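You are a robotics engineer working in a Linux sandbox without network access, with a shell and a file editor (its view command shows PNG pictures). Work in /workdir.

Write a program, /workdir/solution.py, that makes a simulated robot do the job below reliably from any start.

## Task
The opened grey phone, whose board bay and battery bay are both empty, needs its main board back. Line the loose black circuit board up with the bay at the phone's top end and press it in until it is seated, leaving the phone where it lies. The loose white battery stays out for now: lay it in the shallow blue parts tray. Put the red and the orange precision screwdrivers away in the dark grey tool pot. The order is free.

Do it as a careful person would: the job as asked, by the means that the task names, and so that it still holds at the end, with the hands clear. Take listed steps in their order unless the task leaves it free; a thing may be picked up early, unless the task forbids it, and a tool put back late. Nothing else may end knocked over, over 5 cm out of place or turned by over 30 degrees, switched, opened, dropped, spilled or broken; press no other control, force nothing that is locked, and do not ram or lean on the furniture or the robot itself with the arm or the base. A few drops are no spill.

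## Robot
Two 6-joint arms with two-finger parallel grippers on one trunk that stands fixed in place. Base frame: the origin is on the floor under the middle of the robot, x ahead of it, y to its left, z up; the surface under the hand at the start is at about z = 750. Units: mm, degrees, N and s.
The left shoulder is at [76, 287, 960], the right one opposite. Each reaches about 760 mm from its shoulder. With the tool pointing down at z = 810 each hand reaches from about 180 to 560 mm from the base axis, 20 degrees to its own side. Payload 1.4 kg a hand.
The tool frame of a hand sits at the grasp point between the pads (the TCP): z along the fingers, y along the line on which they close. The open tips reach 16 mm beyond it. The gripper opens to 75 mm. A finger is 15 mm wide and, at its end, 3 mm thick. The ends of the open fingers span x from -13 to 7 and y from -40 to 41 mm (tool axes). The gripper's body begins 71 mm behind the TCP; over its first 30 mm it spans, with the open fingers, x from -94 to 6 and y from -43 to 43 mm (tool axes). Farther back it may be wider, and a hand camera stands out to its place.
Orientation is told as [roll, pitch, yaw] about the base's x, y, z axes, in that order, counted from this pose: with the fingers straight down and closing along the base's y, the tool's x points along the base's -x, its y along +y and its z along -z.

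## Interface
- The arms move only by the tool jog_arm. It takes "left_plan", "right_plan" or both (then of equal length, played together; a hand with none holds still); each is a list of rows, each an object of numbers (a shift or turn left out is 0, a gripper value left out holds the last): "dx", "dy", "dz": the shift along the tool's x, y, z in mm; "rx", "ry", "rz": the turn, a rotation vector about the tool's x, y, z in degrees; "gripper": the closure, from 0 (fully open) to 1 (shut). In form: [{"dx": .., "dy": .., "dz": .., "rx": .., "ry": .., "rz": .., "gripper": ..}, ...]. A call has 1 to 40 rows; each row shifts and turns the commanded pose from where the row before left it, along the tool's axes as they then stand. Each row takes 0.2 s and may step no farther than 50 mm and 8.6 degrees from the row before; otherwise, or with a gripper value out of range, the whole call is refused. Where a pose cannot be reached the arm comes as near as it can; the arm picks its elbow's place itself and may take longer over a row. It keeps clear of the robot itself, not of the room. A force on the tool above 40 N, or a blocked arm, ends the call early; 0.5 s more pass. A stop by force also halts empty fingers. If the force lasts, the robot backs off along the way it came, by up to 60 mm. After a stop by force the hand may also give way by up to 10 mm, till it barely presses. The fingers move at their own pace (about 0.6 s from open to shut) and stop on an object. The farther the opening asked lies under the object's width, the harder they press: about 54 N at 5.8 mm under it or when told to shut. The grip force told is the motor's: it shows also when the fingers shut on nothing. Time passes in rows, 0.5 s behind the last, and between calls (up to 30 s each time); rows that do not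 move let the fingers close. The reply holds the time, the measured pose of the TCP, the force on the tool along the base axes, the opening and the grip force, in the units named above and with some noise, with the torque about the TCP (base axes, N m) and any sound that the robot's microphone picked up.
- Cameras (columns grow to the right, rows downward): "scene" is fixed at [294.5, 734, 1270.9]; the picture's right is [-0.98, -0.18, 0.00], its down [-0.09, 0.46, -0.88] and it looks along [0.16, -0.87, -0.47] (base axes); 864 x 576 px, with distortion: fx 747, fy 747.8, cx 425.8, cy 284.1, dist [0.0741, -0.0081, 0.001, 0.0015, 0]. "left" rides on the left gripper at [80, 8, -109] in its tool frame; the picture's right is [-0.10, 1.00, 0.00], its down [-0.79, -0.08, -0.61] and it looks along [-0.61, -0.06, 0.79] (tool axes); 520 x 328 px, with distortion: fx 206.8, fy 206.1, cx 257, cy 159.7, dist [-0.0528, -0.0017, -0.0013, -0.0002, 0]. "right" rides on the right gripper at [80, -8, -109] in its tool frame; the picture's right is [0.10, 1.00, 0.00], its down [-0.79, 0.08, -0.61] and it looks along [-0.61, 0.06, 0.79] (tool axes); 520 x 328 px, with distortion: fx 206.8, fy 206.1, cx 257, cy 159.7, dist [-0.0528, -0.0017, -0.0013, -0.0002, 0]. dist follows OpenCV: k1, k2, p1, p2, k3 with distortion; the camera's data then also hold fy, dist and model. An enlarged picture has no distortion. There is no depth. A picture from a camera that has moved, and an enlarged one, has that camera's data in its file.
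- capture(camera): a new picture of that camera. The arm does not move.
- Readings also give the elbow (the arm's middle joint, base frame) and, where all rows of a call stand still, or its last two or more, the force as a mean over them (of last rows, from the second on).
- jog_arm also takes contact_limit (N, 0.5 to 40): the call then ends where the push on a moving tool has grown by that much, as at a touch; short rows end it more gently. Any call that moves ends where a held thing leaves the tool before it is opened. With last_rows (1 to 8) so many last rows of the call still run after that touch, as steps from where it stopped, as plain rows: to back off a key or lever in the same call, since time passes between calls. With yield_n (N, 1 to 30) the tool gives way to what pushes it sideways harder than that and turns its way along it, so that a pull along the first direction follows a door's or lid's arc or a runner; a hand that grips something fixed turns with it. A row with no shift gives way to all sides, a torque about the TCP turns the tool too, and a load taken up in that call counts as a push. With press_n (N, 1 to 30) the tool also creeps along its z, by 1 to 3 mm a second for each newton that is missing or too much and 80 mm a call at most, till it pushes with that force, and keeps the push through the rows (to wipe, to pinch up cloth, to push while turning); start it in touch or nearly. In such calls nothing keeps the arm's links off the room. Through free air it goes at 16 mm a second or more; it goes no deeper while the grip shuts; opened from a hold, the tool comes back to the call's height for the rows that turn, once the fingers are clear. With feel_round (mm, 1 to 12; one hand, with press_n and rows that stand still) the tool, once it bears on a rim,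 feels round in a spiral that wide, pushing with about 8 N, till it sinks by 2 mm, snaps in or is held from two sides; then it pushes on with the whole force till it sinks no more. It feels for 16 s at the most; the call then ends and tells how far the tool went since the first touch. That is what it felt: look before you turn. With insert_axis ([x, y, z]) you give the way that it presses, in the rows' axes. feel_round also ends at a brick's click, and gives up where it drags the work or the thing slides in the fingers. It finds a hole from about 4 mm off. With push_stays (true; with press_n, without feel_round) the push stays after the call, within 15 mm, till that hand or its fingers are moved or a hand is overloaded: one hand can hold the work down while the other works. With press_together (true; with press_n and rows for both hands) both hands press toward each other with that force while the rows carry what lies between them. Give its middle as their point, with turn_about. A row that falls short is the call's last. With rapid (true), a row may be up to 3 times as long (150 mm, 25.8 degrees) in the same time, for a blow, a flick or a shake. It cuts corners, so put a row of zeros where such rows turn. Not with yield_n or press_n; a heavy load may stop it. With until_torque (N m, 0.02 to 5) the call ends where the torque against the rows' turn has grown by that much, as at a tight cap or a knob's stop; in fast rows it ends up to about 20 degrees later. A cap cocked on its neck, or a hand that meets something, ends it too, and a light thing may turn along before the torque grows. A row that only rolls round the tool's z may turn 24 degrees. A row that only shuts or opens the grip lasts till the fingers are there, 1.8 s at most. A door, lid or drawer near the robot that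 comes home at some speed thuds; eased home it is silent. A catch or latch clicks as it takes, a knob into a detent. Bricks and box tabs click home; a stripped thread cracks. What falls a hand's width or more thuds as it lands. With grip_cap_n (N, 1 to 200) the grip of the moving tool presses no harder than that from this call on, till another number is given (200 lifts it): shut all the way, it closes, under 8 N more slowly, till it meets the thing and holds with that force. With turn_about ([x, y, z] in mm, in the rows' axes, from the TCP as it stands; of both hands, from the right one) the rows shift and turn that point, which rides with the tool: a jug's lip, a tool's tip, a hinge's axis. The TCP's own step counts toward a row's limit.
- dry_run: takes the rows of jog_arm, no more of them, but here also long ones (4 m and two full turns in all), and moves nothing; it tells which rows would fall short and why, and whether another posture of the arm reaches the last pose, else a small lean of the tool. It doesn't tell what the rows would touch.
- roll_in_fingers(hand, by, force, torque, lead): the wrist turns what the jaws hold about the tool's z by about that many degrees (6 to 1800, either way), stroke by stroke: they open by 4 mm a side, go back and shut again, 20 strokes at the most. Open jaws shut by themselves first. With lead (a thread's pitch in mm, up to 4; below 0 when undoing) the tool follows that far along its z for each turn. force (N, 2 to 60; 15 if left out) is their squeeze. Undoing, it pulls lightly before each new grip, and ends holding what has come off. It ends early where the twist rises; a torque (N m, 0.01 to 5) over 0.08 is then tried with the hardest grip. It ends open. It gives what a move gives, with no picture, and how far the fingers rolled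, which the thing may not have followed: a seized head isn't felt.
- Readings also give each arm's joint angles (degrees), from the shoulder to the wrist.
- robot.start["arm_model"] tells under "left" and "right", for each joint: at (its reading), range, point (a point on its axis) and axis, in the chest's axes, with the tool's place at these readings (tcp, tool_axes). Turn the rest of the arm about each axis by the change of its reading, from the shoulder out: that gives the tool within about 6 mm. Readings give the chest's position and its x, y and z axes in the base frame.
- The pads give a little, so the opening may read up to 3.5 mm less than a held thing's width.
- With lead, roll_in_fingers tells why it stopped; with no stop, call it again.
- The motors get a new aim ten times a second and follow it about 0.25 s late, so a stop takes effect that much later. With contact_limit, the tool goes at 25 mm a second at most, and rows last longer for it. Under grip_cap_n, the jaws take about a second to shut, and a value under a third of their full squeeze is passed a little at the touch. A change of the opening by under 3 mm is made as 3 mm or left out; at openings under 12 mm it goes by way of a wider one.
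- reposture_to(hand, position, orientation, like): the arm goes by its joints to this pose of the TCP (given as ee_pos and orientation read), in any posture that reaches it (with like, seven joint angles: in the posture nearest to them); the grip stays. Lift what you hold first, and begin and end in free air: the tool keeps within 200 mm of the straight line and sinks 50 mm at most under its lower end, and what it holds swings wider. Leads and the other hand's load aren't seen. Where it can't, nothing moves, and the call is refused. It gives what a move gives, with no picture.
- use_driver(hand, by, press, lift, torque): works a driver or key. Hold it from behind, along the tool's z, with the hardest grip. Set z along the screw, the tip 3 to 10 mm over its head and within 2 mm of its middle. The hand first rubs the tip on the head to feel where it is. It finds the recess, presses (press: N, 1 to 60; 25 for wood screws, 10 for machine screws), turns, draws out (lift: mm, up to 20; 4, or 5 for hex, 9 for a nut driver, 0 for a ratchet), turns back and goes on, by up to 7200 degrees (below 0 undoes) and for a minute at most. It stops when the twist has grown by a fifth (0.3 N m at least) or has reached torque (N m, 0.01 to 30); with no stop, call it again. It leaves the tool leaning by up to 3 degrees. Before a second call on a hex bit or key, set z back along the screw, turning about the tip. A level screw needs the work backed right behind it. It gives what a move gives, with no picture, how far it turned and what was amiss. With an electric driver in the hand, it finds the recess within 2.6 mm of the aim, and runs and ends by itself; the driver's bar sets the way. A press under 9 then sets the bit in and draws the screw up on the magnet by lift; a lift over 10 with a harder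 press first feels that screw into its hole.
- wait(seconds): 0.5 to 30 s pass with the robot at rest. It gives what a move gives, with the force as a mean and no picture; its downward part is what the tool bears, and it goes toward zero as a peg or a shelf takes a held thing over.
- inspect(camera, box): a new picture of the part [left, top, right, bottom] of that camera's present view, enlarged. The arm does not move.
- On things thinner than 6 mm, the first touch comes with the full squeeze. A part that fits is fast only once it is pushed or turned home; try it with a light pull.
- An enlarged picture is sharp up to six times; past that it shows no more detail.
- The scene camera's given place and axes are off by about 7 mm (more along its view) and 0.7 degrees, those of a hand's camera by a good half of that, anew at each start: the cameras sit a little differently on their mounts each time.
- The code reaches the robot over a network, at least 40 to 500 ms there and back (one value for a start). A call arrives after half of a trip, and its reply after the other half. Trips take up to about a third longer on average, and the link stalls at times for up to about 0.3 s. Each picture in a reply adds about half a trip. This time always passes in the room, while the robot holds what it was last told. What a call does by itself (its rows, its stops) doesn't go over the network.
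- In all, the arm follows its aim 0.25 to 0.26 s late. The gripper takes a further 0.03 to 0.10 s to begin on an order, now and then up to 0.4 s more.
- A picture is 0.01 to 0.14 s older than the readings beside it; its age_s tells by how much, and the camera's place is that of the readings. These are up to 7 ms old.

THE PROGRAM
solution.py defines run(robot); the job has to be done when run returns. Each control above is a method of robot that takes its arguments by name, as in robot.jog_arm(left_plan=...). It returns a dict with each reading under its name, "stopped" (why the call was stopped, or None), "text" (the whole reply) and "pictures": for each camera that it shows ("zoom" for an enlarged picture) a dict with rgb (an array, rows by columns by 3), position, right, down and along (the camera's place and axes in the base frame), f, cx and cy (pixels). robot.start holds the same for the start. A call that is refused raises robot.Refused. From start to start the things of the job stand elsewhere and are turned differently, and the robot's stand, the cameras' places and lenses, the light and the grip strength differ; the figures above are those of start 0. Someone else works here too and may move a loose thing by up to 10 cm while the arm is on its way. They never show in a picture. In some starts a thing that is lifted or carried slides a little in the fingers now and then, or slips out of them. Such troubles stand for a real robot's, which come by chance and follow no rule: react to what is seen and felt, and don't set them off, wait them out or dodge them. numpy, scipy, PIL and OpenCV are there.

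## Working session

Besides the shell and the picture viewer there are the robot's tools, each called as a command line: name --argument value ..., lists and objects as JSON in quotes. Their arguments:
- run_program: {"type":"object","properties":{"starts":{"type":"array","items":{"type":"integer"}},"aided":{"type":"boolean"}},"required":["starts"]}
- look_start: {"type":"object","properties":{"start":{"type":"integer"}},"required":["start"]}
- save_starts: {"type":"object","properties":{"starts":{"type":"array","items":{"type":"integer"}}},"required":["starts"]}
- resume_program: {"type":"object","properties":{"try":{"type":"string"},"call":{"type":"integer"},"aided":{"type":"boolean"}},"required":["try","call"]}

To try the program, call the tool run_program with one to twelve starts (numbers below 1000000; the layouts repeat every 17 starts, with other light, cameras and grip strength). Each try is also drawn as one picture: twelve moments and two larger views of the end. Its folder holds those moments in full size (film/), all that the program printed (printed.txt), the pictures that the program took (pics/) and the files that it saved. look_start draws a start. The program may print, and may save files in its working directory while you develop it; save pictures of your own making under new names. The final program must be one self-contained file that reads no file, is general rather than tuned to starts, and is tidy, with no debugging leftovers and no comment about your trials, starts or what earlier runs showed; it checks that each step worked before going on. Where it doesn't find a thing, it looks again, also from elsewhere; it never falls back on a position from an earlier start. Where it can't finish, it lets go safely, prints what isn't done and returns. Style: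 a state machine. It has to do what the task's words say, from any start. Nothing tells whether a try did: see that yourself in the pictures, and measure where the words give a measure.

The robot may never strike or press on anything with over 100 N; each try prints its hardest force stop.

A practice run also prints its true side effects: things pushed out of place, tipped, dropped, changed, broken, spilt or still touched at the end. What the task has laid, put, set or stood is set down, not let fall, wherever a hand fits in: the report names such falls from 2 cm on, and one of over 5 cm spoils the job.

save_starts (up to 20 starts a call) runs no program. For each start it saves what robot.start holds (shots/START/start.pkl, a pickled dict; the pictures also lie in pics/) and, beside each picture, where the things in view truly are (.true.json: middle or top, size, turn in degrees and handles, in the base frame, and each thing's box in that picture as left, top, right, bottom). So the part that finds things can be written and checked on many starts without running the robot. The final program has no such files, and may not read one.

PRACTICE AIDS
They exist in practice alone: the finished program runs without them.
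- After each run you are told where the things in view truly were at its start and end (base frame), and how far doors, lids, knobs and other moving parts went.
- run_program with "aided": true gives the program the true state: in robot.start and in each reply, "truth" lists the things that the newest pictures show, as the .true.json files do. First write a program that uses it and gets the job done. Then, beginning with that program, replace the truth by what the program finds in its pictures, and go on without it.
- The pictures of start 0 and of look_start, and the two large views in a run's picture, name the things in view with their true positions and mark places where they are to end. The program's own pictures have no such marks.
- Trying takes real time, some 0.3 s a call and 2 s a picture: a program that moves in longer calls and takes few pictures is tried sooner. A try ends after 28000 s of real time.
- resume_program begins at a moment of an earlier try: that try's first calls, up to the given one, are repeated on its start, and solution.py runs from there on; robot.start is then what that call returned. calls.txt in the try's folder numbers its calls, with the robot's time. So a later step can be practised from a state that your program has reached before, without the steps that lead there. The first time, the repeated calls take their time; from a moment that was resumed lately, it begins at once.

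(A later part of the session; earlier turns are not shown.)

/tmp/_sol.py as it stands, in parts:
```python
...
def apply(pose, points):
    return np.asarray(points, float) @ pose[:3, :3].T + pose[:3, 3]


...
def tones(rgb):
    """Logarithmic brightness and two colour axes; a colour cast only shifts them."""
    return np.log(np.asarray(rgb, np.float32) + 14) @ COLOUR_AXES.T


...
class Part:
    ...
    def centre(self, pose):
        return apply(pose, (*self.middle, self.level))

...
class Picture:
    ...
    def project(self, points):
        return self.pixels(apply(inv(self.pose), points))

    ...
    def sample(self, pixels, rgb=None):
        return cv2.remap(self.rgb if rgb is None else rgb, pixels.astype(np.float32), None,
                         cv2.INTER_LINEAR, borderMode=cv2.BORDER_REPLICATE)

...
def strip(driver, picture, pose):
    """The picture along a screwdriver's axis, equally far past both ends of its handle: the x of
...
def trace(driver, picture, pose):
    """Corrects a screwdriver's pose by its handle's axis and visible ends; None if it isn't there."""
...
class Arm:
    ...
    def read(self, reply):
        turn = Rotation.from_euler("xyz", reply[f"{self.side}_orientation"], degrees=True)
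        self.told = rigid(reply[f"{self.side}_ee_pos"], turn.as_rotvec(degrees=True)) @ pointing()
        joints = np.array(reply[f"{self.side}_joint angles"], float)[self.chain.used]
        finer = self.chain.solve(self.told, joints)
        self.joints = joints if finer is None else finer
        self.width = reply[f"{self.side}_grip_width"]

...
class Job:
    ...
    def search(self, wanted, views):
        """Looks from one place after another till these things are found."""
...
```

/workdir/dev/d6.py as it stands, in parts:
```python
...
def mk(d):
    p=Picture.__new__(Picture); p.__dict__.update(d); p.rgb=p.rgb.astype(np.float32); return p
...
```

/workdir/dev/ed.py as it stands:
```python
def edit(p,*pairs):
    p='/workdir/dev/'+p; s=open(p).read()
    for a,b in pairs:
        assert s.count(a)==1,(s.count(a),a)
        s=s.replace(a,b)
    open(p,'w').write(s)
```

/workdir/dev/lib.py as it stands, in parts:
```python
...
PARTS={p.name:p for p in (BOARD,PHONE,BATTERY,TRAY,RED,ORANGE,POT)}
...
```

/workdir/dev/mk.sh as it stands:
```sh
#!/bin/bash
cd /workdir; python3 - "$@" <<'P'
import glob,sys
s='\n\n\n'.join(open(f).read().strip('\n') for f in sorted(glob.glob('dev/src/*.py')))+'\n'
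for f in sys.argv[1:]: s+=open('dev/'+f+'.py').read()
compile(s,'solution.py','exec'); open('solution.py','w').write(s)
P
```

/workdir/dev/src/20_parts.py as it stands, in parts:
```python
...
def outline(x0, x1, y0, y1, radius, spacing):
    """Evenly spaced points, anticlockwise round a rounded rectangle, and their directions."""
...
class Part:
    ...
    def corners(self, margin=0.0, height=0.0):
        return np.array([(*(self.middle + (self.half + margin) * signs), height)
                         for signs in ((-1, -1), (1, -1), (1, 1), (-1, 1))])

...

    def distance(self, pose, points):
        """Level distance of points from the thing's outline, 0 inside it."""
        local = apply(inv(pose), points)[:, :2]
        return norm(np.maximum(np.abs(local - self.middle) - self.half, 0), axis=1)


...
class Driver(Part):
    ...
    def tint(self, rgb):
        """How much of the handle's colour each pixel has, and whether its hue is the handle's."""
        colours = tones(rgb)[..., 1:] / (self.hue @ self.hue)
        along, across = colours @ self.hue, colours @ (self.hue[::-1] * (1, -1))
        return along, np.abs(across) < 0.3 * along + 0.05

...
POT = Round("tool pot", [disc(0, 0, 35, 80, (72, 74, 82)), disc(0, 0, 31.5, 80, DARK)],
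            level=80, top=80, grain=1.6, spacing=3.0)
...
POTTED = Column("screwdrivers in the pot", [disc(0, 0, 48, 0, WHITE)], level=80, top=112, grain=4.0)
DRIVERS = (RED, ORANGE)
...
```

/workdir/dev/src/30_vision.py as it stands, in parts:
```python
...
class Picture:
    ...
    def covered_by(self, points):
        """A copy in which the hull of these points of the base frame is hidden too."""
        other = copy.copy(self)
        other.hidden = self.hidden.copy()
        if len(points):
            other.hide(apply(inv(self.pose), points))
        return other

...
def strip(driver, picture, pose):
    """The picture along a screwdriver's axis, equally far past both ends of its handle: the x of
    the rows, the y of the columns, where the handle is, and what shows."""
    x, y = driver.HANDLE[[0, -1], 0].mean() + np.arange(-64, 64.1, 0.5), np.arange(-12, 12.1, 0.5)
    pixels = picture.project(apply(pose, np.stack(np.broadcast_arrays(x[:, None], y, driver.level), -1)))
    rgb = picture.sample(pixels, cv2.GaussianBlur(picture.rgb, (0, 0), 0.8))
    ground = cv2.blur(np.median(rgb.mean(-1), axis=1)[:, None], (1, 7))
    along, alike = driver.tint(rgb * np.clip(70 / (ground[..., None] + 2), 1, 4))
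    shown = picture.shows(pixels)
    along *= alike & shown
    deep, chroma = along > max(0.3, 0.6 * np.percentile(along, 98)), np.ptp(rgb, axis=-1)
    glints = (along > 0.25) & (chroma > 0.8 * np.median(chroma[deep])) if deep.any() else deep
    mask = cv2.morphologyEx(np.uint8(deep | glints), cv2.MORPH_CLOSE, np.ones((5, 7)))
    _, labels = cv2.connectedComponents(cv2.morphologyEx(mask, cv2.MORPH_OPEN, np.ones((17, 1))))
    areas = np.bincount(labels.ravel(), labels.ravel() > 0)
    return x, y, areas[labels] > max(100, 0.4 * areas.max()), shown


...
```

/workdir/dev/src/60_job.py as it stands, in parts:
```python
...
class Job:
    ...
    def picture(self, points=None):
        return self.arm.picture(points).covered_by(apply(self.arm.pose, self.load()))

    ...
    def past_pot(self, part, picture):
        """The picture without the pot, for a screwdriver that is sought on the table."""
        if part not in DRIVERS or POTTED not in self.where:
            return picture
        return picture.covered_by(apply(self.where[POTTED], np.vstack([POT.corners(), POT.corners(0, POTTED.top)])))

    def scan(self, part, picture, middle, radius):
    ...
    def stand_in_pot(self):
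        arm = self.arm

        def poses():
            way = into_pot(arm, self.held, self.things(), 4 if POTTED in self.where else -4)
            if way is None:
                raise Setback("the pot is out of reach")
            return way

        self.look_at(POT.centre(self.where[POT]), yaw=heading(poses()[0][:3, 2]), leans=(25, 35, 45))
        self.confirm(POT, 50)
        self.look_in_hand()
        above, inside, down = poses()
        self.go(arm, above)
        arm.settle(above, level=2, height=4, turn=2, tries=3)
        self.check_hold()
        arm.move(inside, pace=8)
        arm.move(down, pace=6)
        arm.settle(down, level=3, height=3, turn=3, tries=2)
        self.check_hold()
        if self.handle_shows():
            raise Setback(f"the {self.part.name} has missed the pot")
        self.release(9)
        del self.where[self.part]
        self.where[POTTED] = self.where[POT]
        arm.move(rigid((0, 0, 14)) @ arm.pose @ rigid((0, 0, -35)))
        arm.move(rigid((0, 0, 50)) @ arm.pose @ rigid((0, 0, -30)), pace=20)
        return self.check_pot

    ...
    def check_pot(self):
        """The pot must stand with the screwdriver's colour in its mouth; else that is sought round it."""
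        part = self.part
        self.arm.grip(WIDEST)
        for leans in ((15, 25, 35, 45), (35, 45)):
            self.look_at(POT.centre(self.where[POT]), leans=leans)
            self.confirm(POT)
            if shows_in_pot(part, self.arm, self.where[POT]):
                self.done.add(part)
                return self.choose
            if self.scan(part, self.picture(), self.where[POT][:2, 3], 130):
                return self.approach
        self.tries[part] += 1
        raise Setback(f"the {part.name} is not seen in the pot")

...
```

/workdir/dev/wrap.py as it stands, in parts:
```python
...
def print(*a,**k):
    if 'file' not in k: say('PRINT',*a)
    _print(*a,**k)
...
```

```bash
cd /workdir; cat > dev/d11.py <<'E'
import glob,re
import numpy as np
rows=[]
for f in sorted(glob.glob('runs/*/dev.txt')):
    if f.split('/')[1][:3]<'016': continue
    L=open(f).read().split('\n'); wide=None
    for l in L:
        if ' wide ' in l: wide=l
        elif 'sight' in l and 'screwdriver' in l and wide and 'screwdriver' in wide:
            m=re.search(r'(red|orange) screwdriver (OK|NO) m (\S+).*?(err \[\s*(\S+)\s+(\S+)\s*\])?',l)
            e=re.search(r'err \[\s*(\S+)\s+(\S+?)\s*\]',l)
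            if m.group(2)=='OK':
                rows.append((m.group(1),float(m.group(3)),np.hypot(float(e.group(1)),float(e.group(2))) if e else -1,f.split('/')[1],l[:3])); wide=None
        elif 'sight' not in l: wide=None
for c in ('red','orange'):
    R=sorted([r for r in rows if r[0]==c],key=lambda r:r[1]); print(c,len(R))
    for r in R[:22]: print('  ',r[1],round(r[2]),r[3],r[4])
E
python3 dev/d11.py
```

```text
red 58
   0.41 10 019_start22  72
   0.73 8 024_start62 181
   0.73 38 024_start62 224
   0.75 39 024_start62 405
   0.75 39 024_start62 545
   0.75 79 025_start64 183
   0.76 39 024_start62 452
   0.76 38 024_start62 499
   0.8 13 016_start21  44
   0.8 9 024_start55 196
   0.85 7 016_start20 251
   0.85 4 019_start44  14
   0.85 15 020_start62  14
   0.85 4 023_start61  12
   0.85 2 025_start63 321
   0.85 2 025_start63 380
   0.86 8 018_start20  10
   0.86 6 020_start50  10
   0.86 3 020_start62 385
   0.86 8 020_start62 572
   0.86 9 022_start57  12
   0.87 6 016_start18  12
orange 73
   0.21 127 020_start47  95
   0.33 254 020_start55 754
   0.33 253 020_start55 779
   0.35 256 020_start55 502
   0.35 253 020_start55 729
   0.36 256 020_start55 528
   0.47 33 025_start47  11
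   0.51 8 020_start62  15
   0.55 174 025_start64 606
   0.56 175 025_start64 528
   0.57 6 019_start45  16
   0.61 175 025_start64 299
   0.61 174 025_start64 567
   0.62 15 020_start50  25
   0.62 175 025_start64 489
   0.64 174 025_start64 338
   0.69 37 023_start53  25
   0.72 15 016_start21 164
   0.72 6 025_start65 329
   0.73 43 018_start24  13
   0.73 268 025_start65 249
   0.75 30 016_start20  13
```

```bash
cd /workdir/dev; cat > d12.py <<'E'
from d6 import *
T=[];F=[]
for run,i,name,s,pose,t,d in D:
    if s is None or s<.4 or name[0]!='o': continue
    pic=mk(d); part=PARTS[name]; dist=norm(part.centre(pose)[:2]-t['centre'][:2])
    if t['centre'][2]>770: dist=999
    p=trace(part,pic,pose); q=pose if p is None else p
    x,y,h,sh=strip(part,pic,q)
    if h.sum()<100: continue
    px=pic.project(apply(q,np.stack(np.broadcast_arrays(x[:,None],y,part.level),-1)))
    rgb=pic.sample(px,cv2.GaussianBlur(pic.rgb,(0,0),.8)); tn=tones(rgb)
    hm=np.median(tn[h],0); g=np.median(tn[~h&sh],0); c=np.median(rgb[h],0)
    f=[s,hm[1],hm[2],hm[1]-g[1],hm[2]-g[2],*c,p is not None]
    (T if dist<60 else F).append((f,run,i))
A=np.array([f for f,*_ in T]);B=np.array([f for f,*_ in F])
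print('s t1 t2 d1 d2 rgb ok');print(len(A));print(np.percentile(A,[0,1,5,50,95,99,100],axis=0));print(len(B));print(np.percentile(B,[0,5,25,50,95,100],axis=0))
for f,run,i in F:
    if f[-1]: print(run,i,np.array(f))
print('true weakest'); 
for f,run,i in sorted(T,key=lambda t:t[0][3])[:8]: print(run,i,np.array(f))
for f,run,i in sorted(T,key=lambda t:t[0][1])[:8]: print(run,i,np.array(f))
E
timeout 550 python3 d12.py
```

```text
s t1 t2 d1 d2 rgb ok
303
[[  0.4    0.28   0.48   0.13   0.29  58.46  36.23   1.3    0.  ]
 [  0.45   0.31   0.49   0.21   0.51  60.48  37.88   2.16   0.  ]
 [  0.67   0.34   1.04   0.36   1.05  70.18  42.37   3.21   1.  ]
 [  0.88   0.39   1.4    0.47   1.48  95.75  58.18   6.27   1.  ]
 [  0.93   0.5    1.58   0.5    1.69 147.06  97.3   24.41   1.  ]
 [  0.95   0.56   1.68   0.51   1.76 164.27 106.27  33.28   1.  ]
 [  0.96   0.59   1.71   0.53   1.84 173.34 111.32  35.19   1.  ]]
128
[[  0.41   0.11   0.38  -0.09   0.34  77.    59.52  16.74   0.  ]
 [  0.43   0.15   0.94   0.03   0.66 128.13  85.97  37.64   0.  ]
 [  0.55   0.16   1.     0.11   0.8  178.73 151.07  48.33   0.  ]
 [  0.6    0.17   1.02   0.15   0.95 196.11 164.05  52.43   0.  ]
 [  0.69   0.24   1.15   0.16   1.01 239.38 196.37  64.26   1.  ]
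 [  0.73   0.36   1.22   0.39   1.07 253.32 226.36  76.71   1.  ]]
025_start64 299 [  0.54   0.17   1.02   0.03   0.65 180.93 152.25  49.2    1.  ]
025_start64 338 [  0.58   0.17   1.02   0.03   0.66 166.84 140.39  45.02   1.  ]
025_start64 489 [  0.54   0.17   1.02   0.03   0.66 182.06 153.25  49.64   1.  ]
025_start64 499 [  0.43   0.16   0.9    0.16   0.9  160.63 135.17  51.41   1.  ]
025_start64 528 [  0.56   0.17   1.02   0.04   0.68 165.09 138.81  44.12   1.  ]
025_start64 567 [  0.62   0.17   1.03   0.03   0.66 166.54 140.12  44.23   1.  ]
025_start64 577 [  0.43   0.16   0.88   0.16   0.89 151.16 127.9   48.05   1.  ]
025_start64 606 [  0.56   0.17   1.02   0.03   0.67 178.56 150.38  48.36   1.  ]
025_start65 249 [  0.73   0.24   1.13   0.16   1.03 194.96 152.14  44.09   1.  ]
025_start65 255 [  0.66   0.24   1.12   0.16   1.01 208.67 162.76  48.22   1.  ]
true weakest
025_start63 195 [ 0.85  0.41  1.37  0.13  1.01 91.68 56.23  7.58  1.  ]
025_start47 541 [ 0.67  0.4   0.56  0.17  0.29 82.95 51.21 31.95  0.  ]
025_start47 614 [ 0.67  0.4   0.56  0.18  0.3  86.03 53.14 33.3   0.  ]
025_start63 207 [ 0.78  0.41  1.38  0.21  1.15 82.23 50.68  4.21  1.  ]
025_start63 396 [ 0.79  0.41  1.4   0.21  1.17 87.45 54.2   4.66  1.  ]
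025_start63 337 [ 0.8   0.41  1.43  0.21  1.2  92.44 57.26  5.07  1.  ]
025_start63 201 [ 0.78  0.41  1.37  0.21  1.14 79.74 49.72  3.95  1.  ]
025_start63 343 [ 0.79  0.41  1.37  0.21  1.14 82.16 50.62  4.14  1.  ]
022_start56 154 [ 0.88  0.28  1.41  0.44  1.58 83.97 59.19  5.1   1.  ]
022_start56 151 [ 0.88  0.29  1.29  0.44  1.46 80.02 54.9   6.54  1.  ]
022_start56 13 [  0.83   0.31   1.24   0.42   1.4  134.06  93.72  20.77   1.  ]
022_start57 13 [  0.85   0.31   0.95   0.33   0.96 144.6  100.54  35.04   1.  ]
024_start50 244 [ 0.92  0.32  1.35  0.47  1.53 94.89 65.75  8.01  1.  ]
025_start63 167 [ 0.95  0.32  1.28  0.45  1.48 97.15 67.48 10.48  1.  ]
020_start50 394 [ 0.94  0.33  1.35  0.47  1.53 89.69 60.57  7.33  1.  ]
020_start50 397 [  0.92   0.33   1.52   0.47   1.69 105.17  72.66   6.77   1.  ]
```

```bash
cd /workdir/dev; cat > /tmp/e1.py <<'E'
import sys; sys.path.insert(0,'/workdir/dev')
from ed import edit
edit('src/30_vision.py',
("""    along, alike = driver.tint(rgb * np.clip(70 / (ground[..., None] + 2), 1, 4))
""","""    rgb_lit = rgb * np.clip(70 / (ground[..., None] + 2), 1, 4)
    along, alike = driver.tint(rgb_lit)
"""),
("""    return x, y, areas[labels] > max(100, 0.4 * areas.max()), shown
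""","""    handle, redness = areas[labels] > max(100, 0.4 * areas.max()), tones(rgb_lit)[..., 1]
    yellowish = handle.any() and np.median(redness[handle]) - np.median(redness) / 3 < 0.265
    return x, y, handle & (not yellowish), shown
"""))
edit('src/20_parts.py',
("""    def distance(self, pose, points):
        out = norm(""","""    def rings(self, *heights):
        ring = outline(*np.outer(self.half + 3, (-1, 1)).ravel(), self.half[0] + 3, 18)[0]
        return np.array([(x, y, z) for x, y in ring for z in heights])

    def distance(self, pose, points):
        out = norm("""))
edit('src/60_job.py',
("""        \"\"\"The picture without the pot, for a screwdriver that is sought on the table.\"\"\"
        if part not in DRIVERS or POTTED not in self.where:
            return picture
        return picture.covered_by(apply(self.where[POTTED], np.vstack([POT.corners(), POT.corners(0, POTTED.top)])))
""","""        \"\"\"The picture without the pot and what may stand in it, for a screwdriver sought on the table.\"\"\"
        if part not in DRIVERS or POT not in self.where:
            return picture
        return picture.covered_by(apply(self.where[POT], POT.rings(0, POTTED.top)))
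"""),
("""                self.done.add(part)
                return self.choose
            if self.scan""","""                self.where[POTTED] = self.where[POT]
                self.done.add(part)
                return self.choose
            if self.scan"""))
E
python3 /tmp/e1.py; timeout 500 python3 d6.py; grep -n -B12 -A6 "no clear way" /workdir/runs/025_start65/dev.txt | cut -c1-190
```

```text
none [('020_start62', 552), ('020_start62', 554), ('024_start47', 11), ('024_start62', 13), ('024_start62', 188), ('024_start62', 190), ('024_start62', 191), ('024_start62', 231), ('024_start62', 233), ('024_start62', 234), ('024_start62', 388), ('024_start62', 412), ('024_start62', 414), ('024_start62', 415), ('024_start62', 459), ('024_start62', 461), ('024_start62', 462), ('024_start62', 506), ('024_start62', 508), ('024_start62', 509), ('024_start62', 552), ('024_start62', 554), ('025_start47', 267), ('025_start47', 269), ('025_start47', 541), ('025_start47', 614), ('025_start47', 659), ('025_start63', 286), ('025_start63', 288), ('025_start63', 289), ('025_start63', 308), ('025_start63', 309), ('025_start63', 327), ('025_start63', 329), ('025_start63', 330), ('025_start63', 367), ('025_start63', 368), ('025_start63', 386), ('025_start63', 388), ('025_start63', 389), ('025_start64', 195), ('025_start64', 197)]
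hand none 23 of 225 [('018_start20', 89), ('018_start23', 166), ('018_start24', 88), ('019_start22', 102), ('020_start50', 315), ('020_start55', 447), ('022_start51', 88), ('022_start53', 165), ('022_start56', 84), ('022_start57', 168), ('023_start53', 162), ('023_start58', 94), ('023_start59', 150), ('023_start61', 175), ('024_start47', 216), ('024_start50', 138), ('024_start50', 164), ('024_start50', 286), ('024_start55', 312), ('025_start47', 94), ('025_start47', 225), ('025_start64', 220), ('025_start65', 345)]
like 591 [(np.float64(-1.7), '024_start47', 186), (np.float64(-1.21), '024_start55', 363), (np.float64(-1.2), '024_start50', 175), (np.float64(-1.16), '024_start50', 182), (np.float64(-1.15), '020_start50', 337), (np.float64(-1.13), '024_start49', 161), (np.float64(-1.13), '025_start63', 343), (np.float64(-1.12), '025_start63', 195), (np.float64(-1.11), '020_start50', 330), (np.float64(-1.11), '025_start63', 207)] [-0.54  0.79]
false [('019_start22', 72, 0.62), ('025_start64', 183, 0.75), ('025_start64', 189, 0.79)]
152-237 PRINT INJECT ('beside', array([-46.3,  23.8,   0. ])) orange screwdriver
153-238    !! ['heard: thud, thud, thud'] [-0.3, -0.8, 1.0]
154-238 PRINT stand_in_pot: injected
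155-238 RECOVER orange screwdriver
156-240   release [526.5 207.0 939.2 | 0.5 -65.8 -13.4] 0.0
157-245   scenepot True m 0.41 sup 0.66 sh 1.00 err [-5.9 -2. ] true [569, 181, 790] y-179 t0
158-247   sight l orange screwdriver NO m 0.28 None [524.6 207.6 754.5]
159-248    wide orange screwdriver 0.56(578,21) 0.53(456,249) 0.28(524,159)
160-249   sight l orange screwdriver OK m 0.73 None [554.7 -15.3 750.0 | 0.0 0.0 55.4]err [ 149.6 -222.3] true [434, 249, 754] y93 t88
161-249 LOCATE orange screwdriver
162-249 APPROACH orange screwdriver
163-249   plan ('right', Grasp(cost=3.4, along=23.0, yaw=0, lean=30, roll=0, width=7, opening=26.0, across=0.0, up=0.0), '[370.7 46.3 750.0 | 0.0 0.0 55.4]')
164:249 PRINT approach: there is no clear way
165-249 RECOVER orange screwdriver
166-253   scenepot False m 0.34 sup 0.30 sh 1.00 
167-255   sight l orange screwdriver OK m 0.66 None [555.0 -22.0 750.0 | 0.0 0.0 56.0]err [ 149.5 -228.7] true [434, 249, 754] y93 t88
168-255 LOCATE orange screwdriver
169-255 APPROACH orange screwdriver
170-255   plan ('right', Grasp(cost=3.4, along=23.0, yaw=0, lean=30, roll=0, width=7, opening=26.0, across=0.0, up=0.0), '[371.1 46.0 750.0 | 0.0 0.0 56.0]')
```

```bash
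cd /workdir/dev; sed -i 's/< 0.265/< -9.265/' src/30_vision.py; timeout 500 python3 d6.py | cut -c1-1500 | grep -v ^like; sed -i 's/< -9.265/< 0.265/' src/30_vision.py; grep -n "0.265" src/30_vision.py; cd ..; dev/mk.sh wrap; cat dev/s.py
```

```text
none [('020_start62', 552), ('020_start62', 554), ('024_start47', 11), ('024_start62', 13), ('024_start62', 188), ('024_start62', 190), ('024_start62', 191), ('024_start62', 231), ('024_start62', 233), ('024_start62', 234), ('024_start62', 388), ('024_start62', 412), ('024_start62', 414), ('024_start62', 415), ('024_start62', 459), ('024_start62', 461), ('024_start62', 462), ('024_start62', 506), ('024_start62', 508), ('024_start62', 509), ('024_start62', 552), ('024_start62', 554), ('025_start47', 267), ('025_start47', 269), ('025_start47', 541), ('025_start47', 614), ('025_start47', 659), ('025_start63', 286), ('025_start63', 288), ('025_start63', 289), ('025_start63', 308), ('025_start63', 309), ('025_start63', 327), ('025_start63', 329), ('025_start63', 330), ('025_start63', 367), ('025_start63', 368), ('025_start63', 386), ('025_start63', 388), ('025_start63', 389), ('025_start64', 195), ('025_start64', 197)]
hand none 23 of 225 [('018_start20', 89), ('018_start23', 166), ('018_start24', 88), ('019_start22', 102), ('020_start50', 315), ('020_start55', 447), ('022_start51', 88), ('022_start53', 165), ('022_start56', 84), ('022_start57', 168), ('023_start53', 162), ('023_start58', 94), ('023_start59', 150), ('023_start61', 175), ('024_start47', 216), ('024_start50', 138), ('024_start50', 164), ('024_start50', 286), ('024_start55', 312), ('025_start47', 94), ('025_start47', 225), ('025_start64', 220), ('025_start65', 345)]
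false [('019_start22', 72, 0.62), ('025_start64', 183, 0.75), ('025_start64', 189, 0.79), ('025_start64', 299, 0.54), ('025_start64', 338, 0.58), ('025_start64', 489, 0.54), ('025_start64', 499, 0.43), ('025_start64', 528, 0.56), ('025_start64', 567, 0.62), ('025_start64', 577, 0.43), ('025_start64', 606, 0.56), ('025_start65', 249, 0.73), ('025_start65', 255, 0.66)]
224:    yellowish = handle.any() and np.median(redness[handle]) - np.median(redness) / 3 < 0.265
import sys,glob,re
AB={'main board':'B','red screwdriver':'R','orange screwdriver':'O','battery':'T'}
for d in sorted(glob.glob(f'/workdir/runs/{sys.argv[1]}*')):
    out=[];last=None
    for l in open(d+'/dev.txt'):
        m=re.match(r' *(\d+) ([A-Z_]{4,}) ?(.*)',l)
        if m and m[2]=='PRINT': out.append('\n   %s PRINT %s\n   '%(m[1],m[3][:110]))
        elif m:
            if m[2] in('SURVEY','LOCATE') and AB.get(m[3])==last: continue
            if AB.get(m[3])!=last: last=AB.get(m[3]); out.append('| %s@%s:'%(last,m[1]))
            if m[2]!='LOCATE': out.append({'APPROACH':'a','TAKE':'t','LINE_UP':'lu','CHECK_BAY':'cb','PRESS':'p','STAND_IN_POT':'pot','CHECK_POT':'cp','LAY_NEARER':'ln','LAY_IN_TRAY':'tray','CHECK_TRAY':'ct'}.get(m[2],m[2]))
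        elif '!!' in l and 'snap' not in l and 'stopped' not in l: out.append('<%s>'%l.strip()[:70])
        elif 'snap' in l: out.append('snap%.0f'%float(l.split(',')[-1].strip(' ]\n')))
        elif re.search('hand False',l): out.append('(h-)')
        elif re.search(' shows False|handle_shows True',l): out.append('(%s)'%l.strip())
        elif re.search(' sight .* NO',l) and last: out.append('n')
        elif 'handle_shows' in l: pass
        elif 'Traceback' in l or 'Error' in l: out.append(l)
    print(d.split('/')[-1],' '.join(out))
```

run_program --starts '[72,79,80,81,82,83,84]' --aided true

```text
start 72: the program ran to its end; ended at 468 s after 343 calls; force stops 0; side effects: none; picture: runs/026_start72/film.png
truly, at the start (base frame, mm): red precision screwdriver middle [499.0, 256.0, 754.0], turned -90.0 degrees; grey tool pot middle [734.0, 286.0, 790.0], turned 53.0 degrees; orange precision screwdriver middle [614.0, -21.0, 755.0], turned -8.0 degrees; white phone battery middle [630.0, -99.0, 752.0], turned 0.0 degrees; blue parts tray top [533.0, -227.0, 752.0], turned -140.0 degrees; opened grey phone middle [432.0, 20.0, 753.0], turned -90.0 degrees; loudspeaker module middle [368.0, 0.0, 754.0], turned -90.0 degrees; blue parts tray middle [533.0, -227.0, 758.0], turned -137.0 degrees
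truly, at the end (base frame, mm): red precision screwdriver middle [736.0, 286.0, 796.0], turned -12.0 degrees; grey tool pot middle [735.0, 286.0, 790.0], turned 53.0 degrees; orange precision screwdriver middle [740.0, 294.0, 798.0], turned 65.0 degrees; white phone battery middle [533.0, -229.0, 756.0], turned 133.0 degrees; blue parts tray top [533.0, -227.0, 752.0], turned -140.0 degrees; opened grey phone middle [432.0, 20.0, 753.0], turned -90.0 degrees
truly, parts that move: grey phone power key slides from 0 (shut) to 1 (open) mm: -0 at the start, -0 to -0 on the way, -0 at the end; clear swing hood turns from 0 (shut) to 72 (open) degrees: -0 at the start, -0 to -0 on the way, -0 at the end; watch bracelet end turns from 0 (shut) to 100 (open) degrees: -0 at the start, -0 to -0 on the way, -0 at the end
all is done

start 79: the program ran to its end; ended at 371 s after 211 calls; force stops 0; side effects: none; picture: runs/026_start79/film.png
truly, at the start (base frame, mm): red precision screwdriver middle [399.0, 306.0, 754.0], turned -90.0 degrees; grey tool pot middle [735.0, 345.0, 790.0], turned -101.0 degrees; orange precision screwdriver middle [514.0, 29.0, 755.0], turned -8.0 degrees; white phone battery middle [530.0, -49.0, 752.0], turned 0.0 degrees; blue parts tray top [377.0, -94.0, 752.0], turned 88.0 degrees; opened grey phone middle [332.0, 70.0, 753.0], turned -90.0 degrees; loudspeaker module middle [268.0, 50.0, 754.0], turned -90.0 degrees; blue parts tray middle [377.0, -94.0, 758.0], turned 92.0 degrees; black main board middle [519.0, 210.0, 752.0], turned -90.0 degrees
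truly, at the end (base frame, mm): red precision screwdriver middle [735.0, 350.0, 796.0], turned -90.0 degrees; grey tool pot middle [736.0, 346.0, 790.0], turned -101.0 degrees; orange precision screwdriver middle [729.0, 354.0, 796.0], turned 41.0 degrees; white phone battery middle [376.0, -94.0, 756.0], turned -178.0 degrees; blue parts tray top [377.0, -94.0, 752.0], turned 88.0 degrees; opened grey phone middle [332.0, 70.0, 753.0], turned -90.0 degrees; blue bottle cap middle [638.0, 479.0, 1061.0], turned -50.0 degrees
truly, parts that move: clear swing hood turns from 0 (shut) to 72 (open) degrees: -0 at the start, -0 to -0 on the way, -0 at the end; watch bracelet end turns from 0 (shut) to 100 (open) degrees: -0 at the start, -0 to -0 on the way, -0 at the end
all is done

start 80: the program ran to its end; ended at 298 s after 221 calls; force stops 0; side effects: none; picture: runs/026_start80/film.png
truly, at the start (base frame, mm): red precision screwdriver middle [349.0, 156.0, 754.0], turned -90.0 degrees; grey tool pot middle [585.0, 201.0, 790.0], turned 32.0 degrees; orange precision screwdriver middle [464.0, -121.0, 755.0], turned -8.0 degrees; white phone battery middle [480.0, -199.0, 752.0], turned 0.0 degrees; blue parts tray top [310.0, -340.0, 752.0], turned -74.0 degrees; opened grey phone middle [282.0, -80.0, 753.0], turned -90.0 degrees; loudspeaker module middle [218.0, -100.0, 754.0], turned -90.0 degrees; blue parts tray middle [310.0, -340.0, 758.0], turned -71.0 degrees; blue bottle cap middle [588.0, 329.0, 1061.0], turned -50.0 degrees; large water bottle middle [588.0, 329.0, 907.0], turned -50.0 degrees; black main board middle [469.0, 60.0, 752.0], turned -90.0 degrees; used tissue wad middle [646.0, -151.0, 753.0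]; short side strap middle [572.0, -409.0, 757.0]
truly, at the end (base frame, mm): red precision screwdriver middle [589.0, 196.0, 796.0], turned -50.0 degrees; grey tool pot middle [586.0, 202.0, 790.0], turned 32.0 degrees; orange precision screwdriver middle [593.0, 205.0, 798.0], turned 127.0 degrees; white phone battery middle [311.0, -346.0, 756.0], turned -160.0 degrees; blue parts tray top [310.0, -340.0, 752.0], turned -74.0 degrees; opened grey phone middle [282.0, -80.0, 753.0], turned -90.0 degrees; blue parts tray middle [310.0, -340.0, 758.0], turned -71.0 degrees; black head mount plate middle [574.0, -445.0, 758.0], turned -86.0 degrees; short side strap middle [572.0, -409.0, 757.0]; blue bottle cap middle [588.0, 329.0, 1061.0], turned -50.0 degrees
truly, parts that move: clear swing hood turns from 0 (shut) to 72 (open) degrees: -0 at the start, -0 to -0 on the way, -0 at the end; watch bracelet end turns from 0 (shut) to 100 (open) degrees: -0 at the start, -0 to -0 on the way, -0 at the end
all is done

start 81: the program ran to its end; ended at 328 s after 250 calls; force stops 0; side effects: none; picture: runs/026_start81/film.png
truly, at the start (base frame, mm): red precision screwdriver middle [399.0, 206.0, 754.0], turned -90.0 degrees; grey tool pot middle [596.0, 254.0, 790.0], turned -73.0 degrees; orange precision screwdriver middle [514.0, -70.0, 755.0], turned -8.0 degrees; white phone battery middle [530.0, -149.0, 752.0], turned 0.0 degrees; blue parts tray top [407.0, -206.0, 752.0], turned -44.0 degrees; opened grey phone middle [332.0, -30.0, 753.0], turned -90.0 degrees; loudspeaker module middle [268.0, -50.0, 754.0], turned -90.0 degrees; blue parts tray middle [407.0, -206.0, 758.0], turned -40.0 degrees; black main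 board middle [519.0, 110.0, 752.0], turned -90.0 degrees; blue bottle cap middle [638.0, 379.0, 1061.0], turned -50.0 degrees; large water bottle middle [638.0, 379.0, 907.0], turned -50.0 degrees
truly, at the end (base frame, mm): red precision screwdriver middle [598.0, 258.0, 796.0], turned -165.0 degrees; grey tool pot middle [597.0, 254.0, 790.0], turned -73.0 degrees; orange precision screwdriver middle [593.0, 263.0, 799.0], turned 67.0 degrees; white phone battery middle [406.0, -205.0, 756.0], turned 50.0 degrees; blue parts tray top [407.0, -206.0, 752.0], turned -44.0 degrees; opened grey phone middle [332.0, -30.0, 753.0], turned -90.0 degrees; blue parts tray middle [407.0, -206.0, 758.0], turned -40.0 degrees
truly, parts that move: clear swing hood turns from 0 (shut) to 72 (open) degrees: -0 at the start, -0 to -0 on the way, -0 at the end
all is done

start 82: the program ran to its end; ended at 369 s after 260 calls; force stops 0; side effects: none; picture: runs/026_start82/film.png
truly, at the start (base frame, mm): red precision screwdriver middle [349.0, 206.0, 754.0], turned -90.0 degrees; grey tool pot middle [567.0, 181.0, 790.0], turned -178.0 degrees; orange precision screwdriver middle [464.0, -71.0, 755.0], turned -8.0 degrees; white phone battery middle [480.0, -149.0, 752.0], turned 0.0 degrees; blue parts tray top [332.0, -296.0, 752.0], turned -85.0 degrees; opened grey phone middle [282.0, -30.0, 753.0], turned -90.0 degrees; loudspeaker module middle [218.0, -50.0, 754.0], turned -90.0 degrees; blue parts tray middle [332.0, -296.0, 758.0], turned -81.0 degrees; black main board middle [469.0, 110.0, 752.0], turned -90.0 degrees; blue bottle cap middle [588.0, 379.0, 1061.0], turned -50.0 degrees; large water bottle middle [588.0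, 379.0, 907.0], turned -50.0 degrees; short side strap middle [572.0, -359.0, 757.0]; used tissue wad middle [646.0, -101.0, 753.0]
truly, at the end (base frame, mm): red precision screwdriver middle [569.0, 189.0, 796.0], turned 171.0 degrees; grey tool pot middle [567.0, 181.0, 790.0], turned -178.0 degrees; orange precision screwdriver middle [560.0, 190.0, 796.0], turned 29.0 degrees; white phone battery middle [331.0, -299.0, 756.0], turned -171.0 degrees; blue parts tray top [333.0, -296.0, 752.0], turned -85.0 degrees; opened grey phone middle [282.0, -30.0, 753.0], turned -90.0 degrees; blue parts tray middle [333.0, -296.0, 758.0], turned -81.0 degrees; blue bottle cap middle [588.0, 379.0, 1061.0], turned -50.0 degrees; large water bottle middle [588.0, 379.0, 907.0], turned -50.0 degrees
truly, parts that move: clear swing hood turns from 0 (shut) to 72 (open) degrees: -0 at the start, -0 to -0 on the way, -0 at the end; watch bracelet end turns from 0 (shut) to 100 (open) degrees: -0 at the start, -0 to -0 on the way, -0 at the end; black phone power key slides from 0 (shut) to 1 (open) mm: -0 at the start, -0 to -0 on the way, -0 at the end
check_pot: the tool pot is not where it was
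all is done

start 83: the program ran to its end; ended at 491 s after 267 calls; force stops 0; side effects: none; picture: runs/026_start83/film.png
truly, at the start (base frame, mm): red precision screwdriver middle [299.0, 206.0, 754.0], turned -90.0 degrees; grey tool pot middle [518.0, 208.0, 790.0], turned 102.0 degrees; orange precision screwdriver middle [414.0, -71.0, 755.0], turned -8.0 degrees; white phone battery middle [430.0, -149.0, 752.0], turned 0.0 degrees; blue parts tray top [301.0, -267.0, 752.0], turned -77.0 degrees; opened grey phone middle [232.0, -30.0, 753.0], turned -90.0 degrees; loudspeaker module middle [168.0, -50.0, 754.0], turned -90.0 degrees; black main board middle [419.0, 110.0, 752.0], turned -90.0 degrees; blue parts tray middle [301.0, -267.0, 758.0], turned -74.0 degrees; blue bottle cap middle [538.0, 379.0, 1061.0], turned -50.0 degrees; large water bottle middle [538.0, 379.0, 907.0], turned -50.0 degrees; used tissue wad middle [596.0, -101.0, 753.0]; steel wristwatch middle [732.0, 162.0, 899.0], turned -62.0 degrees
truly, at the end (base frame, mm): red precision screwdriver middle [520.0, 221.0, 796.0], turned -83.0 degrees; grey tool pot middle [523.0, 217.0, 790.0], turned 100.0 degrees; orange precision screwdriver middle [526.0, 209.0, 796.0], turned 1.0 degrees; white phone battery middle [303.0, -268.0, 756.0], turned -164.0 degrees; blue parts tray top [305.0, -265.0, 752.0], turned -78.0 degrees; opened grey phone middle [232.0, -30.0, 753.0], turned -90.0 degrees; blue bottle cap middle [538.0, 379.0, 1061.0], turned -50.0 degrees; blue parts tray middle [305.0, -265.0, 758.0], turned -74.0 degrees; large water bottle middle [538.0, 379.0, 907.0], turned -50.0 degrees; black head mount plate middle [524.0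, -395.0, 758.0], turned -86.0 degrees; short side strap middle [522.0, -359.0, 757.0]; light blue taped cable middle [536.0, -553.0, 713.0]; black head strap middle [568.0, -397.0, 759.0]
truly, parts that move: clear swing hood turns from 0 (shut) to 72 (open) degrees: -0 at the start, -0 to -0 on the way, -0 at the end; watch bracelet end turns from 0 (shut) to 100 (open) degrees: -0 at the start, -0 to -0 on the way, -0 at the end
lay_in_tray: stopped in row 26 (right hand): the held thing left the tool; the commanded pose is now the measured one
all is done

start 84: the program ran to its end; ended at 323 s after 228 calls; force stops 0; side effects: none; picture: runs/026_start84/film.png
truly, at the start (base frame, mm): red precision screwdriver middle [349.0, 256.0, 754.0], turned -90.0 degrees; grey tool pot middle [530.0, 299.0, 790.0], turned -48.0 degrees; orange precision screwdriver middle [464.0, -21.0, 755.0], turned -8.0 degrees; white phone battery middle [480.0, -99.0, 752.0], turned 0.0 degrees; blue parts tray top [313.0, -138.0, 752.0], turned 41.0 degrees; opened grey phone middle [282.0, 20.0, 753.0], turned -90.0 degrees; blue parts tray middle [313.0, -138.0, 758.0], turned 44.0 degrees; loudspeaker module middle [218.0, 0.0, 754.0], turned -90.0 degrees; black main board middle [469.0, 160.0, 752.0], turned -90.0 degrees; blue bottle cap middle [588.0, 429.0, 1061.0], turned -50.0 degrees; large water bottle middle [588.0, 429.0, 907.0], turned -50.0 degrees
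truly, at the end (base frame, mm): red precision screwdriver middle [532.0, 293.0, 796.0], turned -165.0 degrees; grey tool pot middle [531.0, 299.0, 790.0], turned -48.0 degrees; orange precision screwdriver middle [532.0, 300.0, 796.0], turned 148.0 degrees; white phone battery middle [314.0, -138.0, 756.0], turned -46.0 degrees; blue parts tray top [315.0, -141.0, 752.0], turned 41.0 degrees; opened grey phone middle [282.0, 20.0, 753.0], turned -90.0 degrees; blue bottle cap middle [588.0, 429.0, 1061.0], turned -50.0 degrees; large water bottle middle [588.0, 429.0, 907.0], turned -50.0 degrees
truly, parts that move: clear swing hood turns from 0 (shut) to 72 (open) degrees: -0 at the start, -0 to -0 on the way, -0 at the end
all is done
```

```bash
cd /workdir; python3 dev/s.py 026; grep -n -B14 -A22 "not where it was" runs/026_start82/dev.txt | cut -c1-200
```

```text
026_start72 | B@60: a t lu cb p snap20 cb | R@101: n n n n n n n n a t t ln a t pot cp | O@196: a t (h-) ln a a t pot cp | T@258: a FETCH a FETCH a t tray ct FINISH 
   344 PRINT all is done
   
026_start79 | B@36: a t lu cb p snap14 cb | R@80: a t ln a t pot cp | O@137: a t t pot cp | T@182: a t tray ct FINISH 
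   212 PRINT all is done
   
026_start80 | B@27: a t lu cb p snap22 cb | R@78: a t ln a t pot cp | O@134: a t ln a t pot cp | T@192: a t tray ct FINISH 
   222 PRINT all is done
   
026_start81 | B@30: a t lu cb p snap15 cb | R@99: a t t ln a t pot cp | O@164: a t (h-) ln a t pot cp | T@222: a t tray ct FINISH 
   251 PRINT all is done
   
026_start82 | B@22: a t lu cb p snap25 cb | R@79: a t ln a t pot cp n n 
   136 PRINT check_pot: the tool pot is not where it was
    RECOVER n n n n n n n n n n n n n n n n n n n n n n cp | O@197: a t pot cp | T@232: a t tray ct FINISH 
   261 PRINT all is done
   
026_start83 | B@24: a t lu cb p snap19 cb | R@65: a t ln a t t pot cp | O@136: a a t t ln a t pot cp | T@206: a t tray 
   220 PRINT lay_in_tray: stopped in row 26 (right hand): the held thing left the tool; the commanded pose is now the measu
    RECOVER a VISIT_HOME ct a t tray ct FINISH 
   268 PRINT all is done
   
026_start84 | B@30: a t lu cb p snap22 cb | R@79: a t (h-) ln a t pot cp | O@134: a a t ln a t pot cp | T@198: a t tray ct FINISH 
   229 PRINT all is done
   
68-114   touch [-0.6 -0.2 -3. ] [-3.4, 1.7, 4.7]
69-117   hand True m 0.94 None w 5.5 [0.0 0.5 -0.0 | -0.0 -0.0 -0.6] err [-7.7  1.7] true [452, 140, 782] y-29 t88
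70-117 STAND_IN_POT red screwdriver
71-119   scenepot True m 0.38 sup 0.61 sh 1.00 err [ 2.4 -9.9] true [567, 181, 790] y-178 t0
72-120   sight l tool pot OK m 0.36 sup 0.72 sh 1.00 X0 [559.4 185.3 750.0 | 0.0 0.0 -1.5]err [-7.6  4.3] true [567, 181, 790] y-178 t0
73-121   hand True m 0.36 sup 0.72 sh 1.00 X0 w 5.5 [0.5 0.4 -0.0 | -0.0 -0.0 -0.2] err [-2.9  2.6] true [503, 121, 893] y29 t63
74-123   scenepot True m 0.58 sup 0.80 sh 1.00 err [  2.  -13.3] true [567, 181, 790] y-178 t0
75-126   handle_shows False
76-126   release [562.9 179.9 839.2 | -0.2 -65.9 -12.7] 5.5
77-129 CHECK_POT red screwdriver
78-133   scenepot True m 0.37 sup 0.60 sh 1.00 err [  1.  -13.3] true [568, 181, 790] y-178 t0
79-134   sight l tool pot NO m 0.27 sup 0.36 sh 1.00 X12 [559.4 185.3 830. ]
80-135    wide tool pot 0.41(563,185) 0.19(649,135) 0.18(535,107)
81-136   sight l tool pot NO m 0.30 None [563.4 185.3 830. ]
82:136 PRINT check_pot: the tool pot is not where it was
83-136 RECOVER red screwdriver
84-137 LOCATE red screwdriver
85-140    wide tool pot 0.31(558,186) 0.23(468,78) 0.20(470,410)
86-141   sight l tool pot OK m 0.45 sup 0.78 sh 1.00 X0 [558.3 187.8 750.0 | 0.0 0.0 -2.8]err [-9.7  6.8] true [568, 181, 790] y-178 t0
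87-141    wide red screwdriver 0.15(536,156) 0.15(440,26) 0.14(456,274)
88-142   sight l red screwdriver NO m 0.18 None [536.9 156.5 754.5]
89-143   sight l red screwdriver NO m 0.20 None [440.9  26.5 754.5]
90-144   sight l red screwdriver NO m 0.20 None [456.9 274.5 754.5]
91-144   bottle None 
92-147   scenepot True m 0.45 sup 0.65 sh 1.00 err [  1.5 -14. ] true [568, 181, 790] y-178 t0
93-148    wide red screwdriver 0.16(517,191) 0.15(461,-278) 0.15(439,-16)
94-149   sight r red screwdriver NO m 0.18 None [517.8 191.6 754.5]
95-150   sight r red screwdriver NO m 0.20 None [ 461.8 -278.4  754.5]
96-151   sight r red screwdriver NO m 0.20 None [439.8 -16.4 754.5]
97-151   bottle [600.7 393.9 750.0 | 0.0 0.0 0.0] err [12.7 14.9] true [588, 379, 1061] y-50 t0
98-154   scenepot True m 0.46 sup 0.66 sh 1.00 err [  1.5 -14. ] true [568, 181, 790] y-178 t0
99-155    wide red screwdriver 0.16(1068,367) 0.16(1050,-68) 0.16(526,167)
100-156   sight l red screwdriver NO m 0.18 None [526.  167.8 754.5]
101-156   bottle [581.6 381.9 750.0 | 0.0 0.0 0.0] err [-6.4  2.9] true [588, 379, 1061] y-50 t0
102-159   scenepot True m 0.45 sup 0.62 sh 1.00 err [  1.5 -14. ] true [568, 181, 790] y-178 t0
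103-160    wide red screwdriver 0.16(571,153) 0.15(861,-286) 0.15(519,171)
104-161   sight r red screwdriver NO m 0.18 None [572.  153.3 754.5]
```

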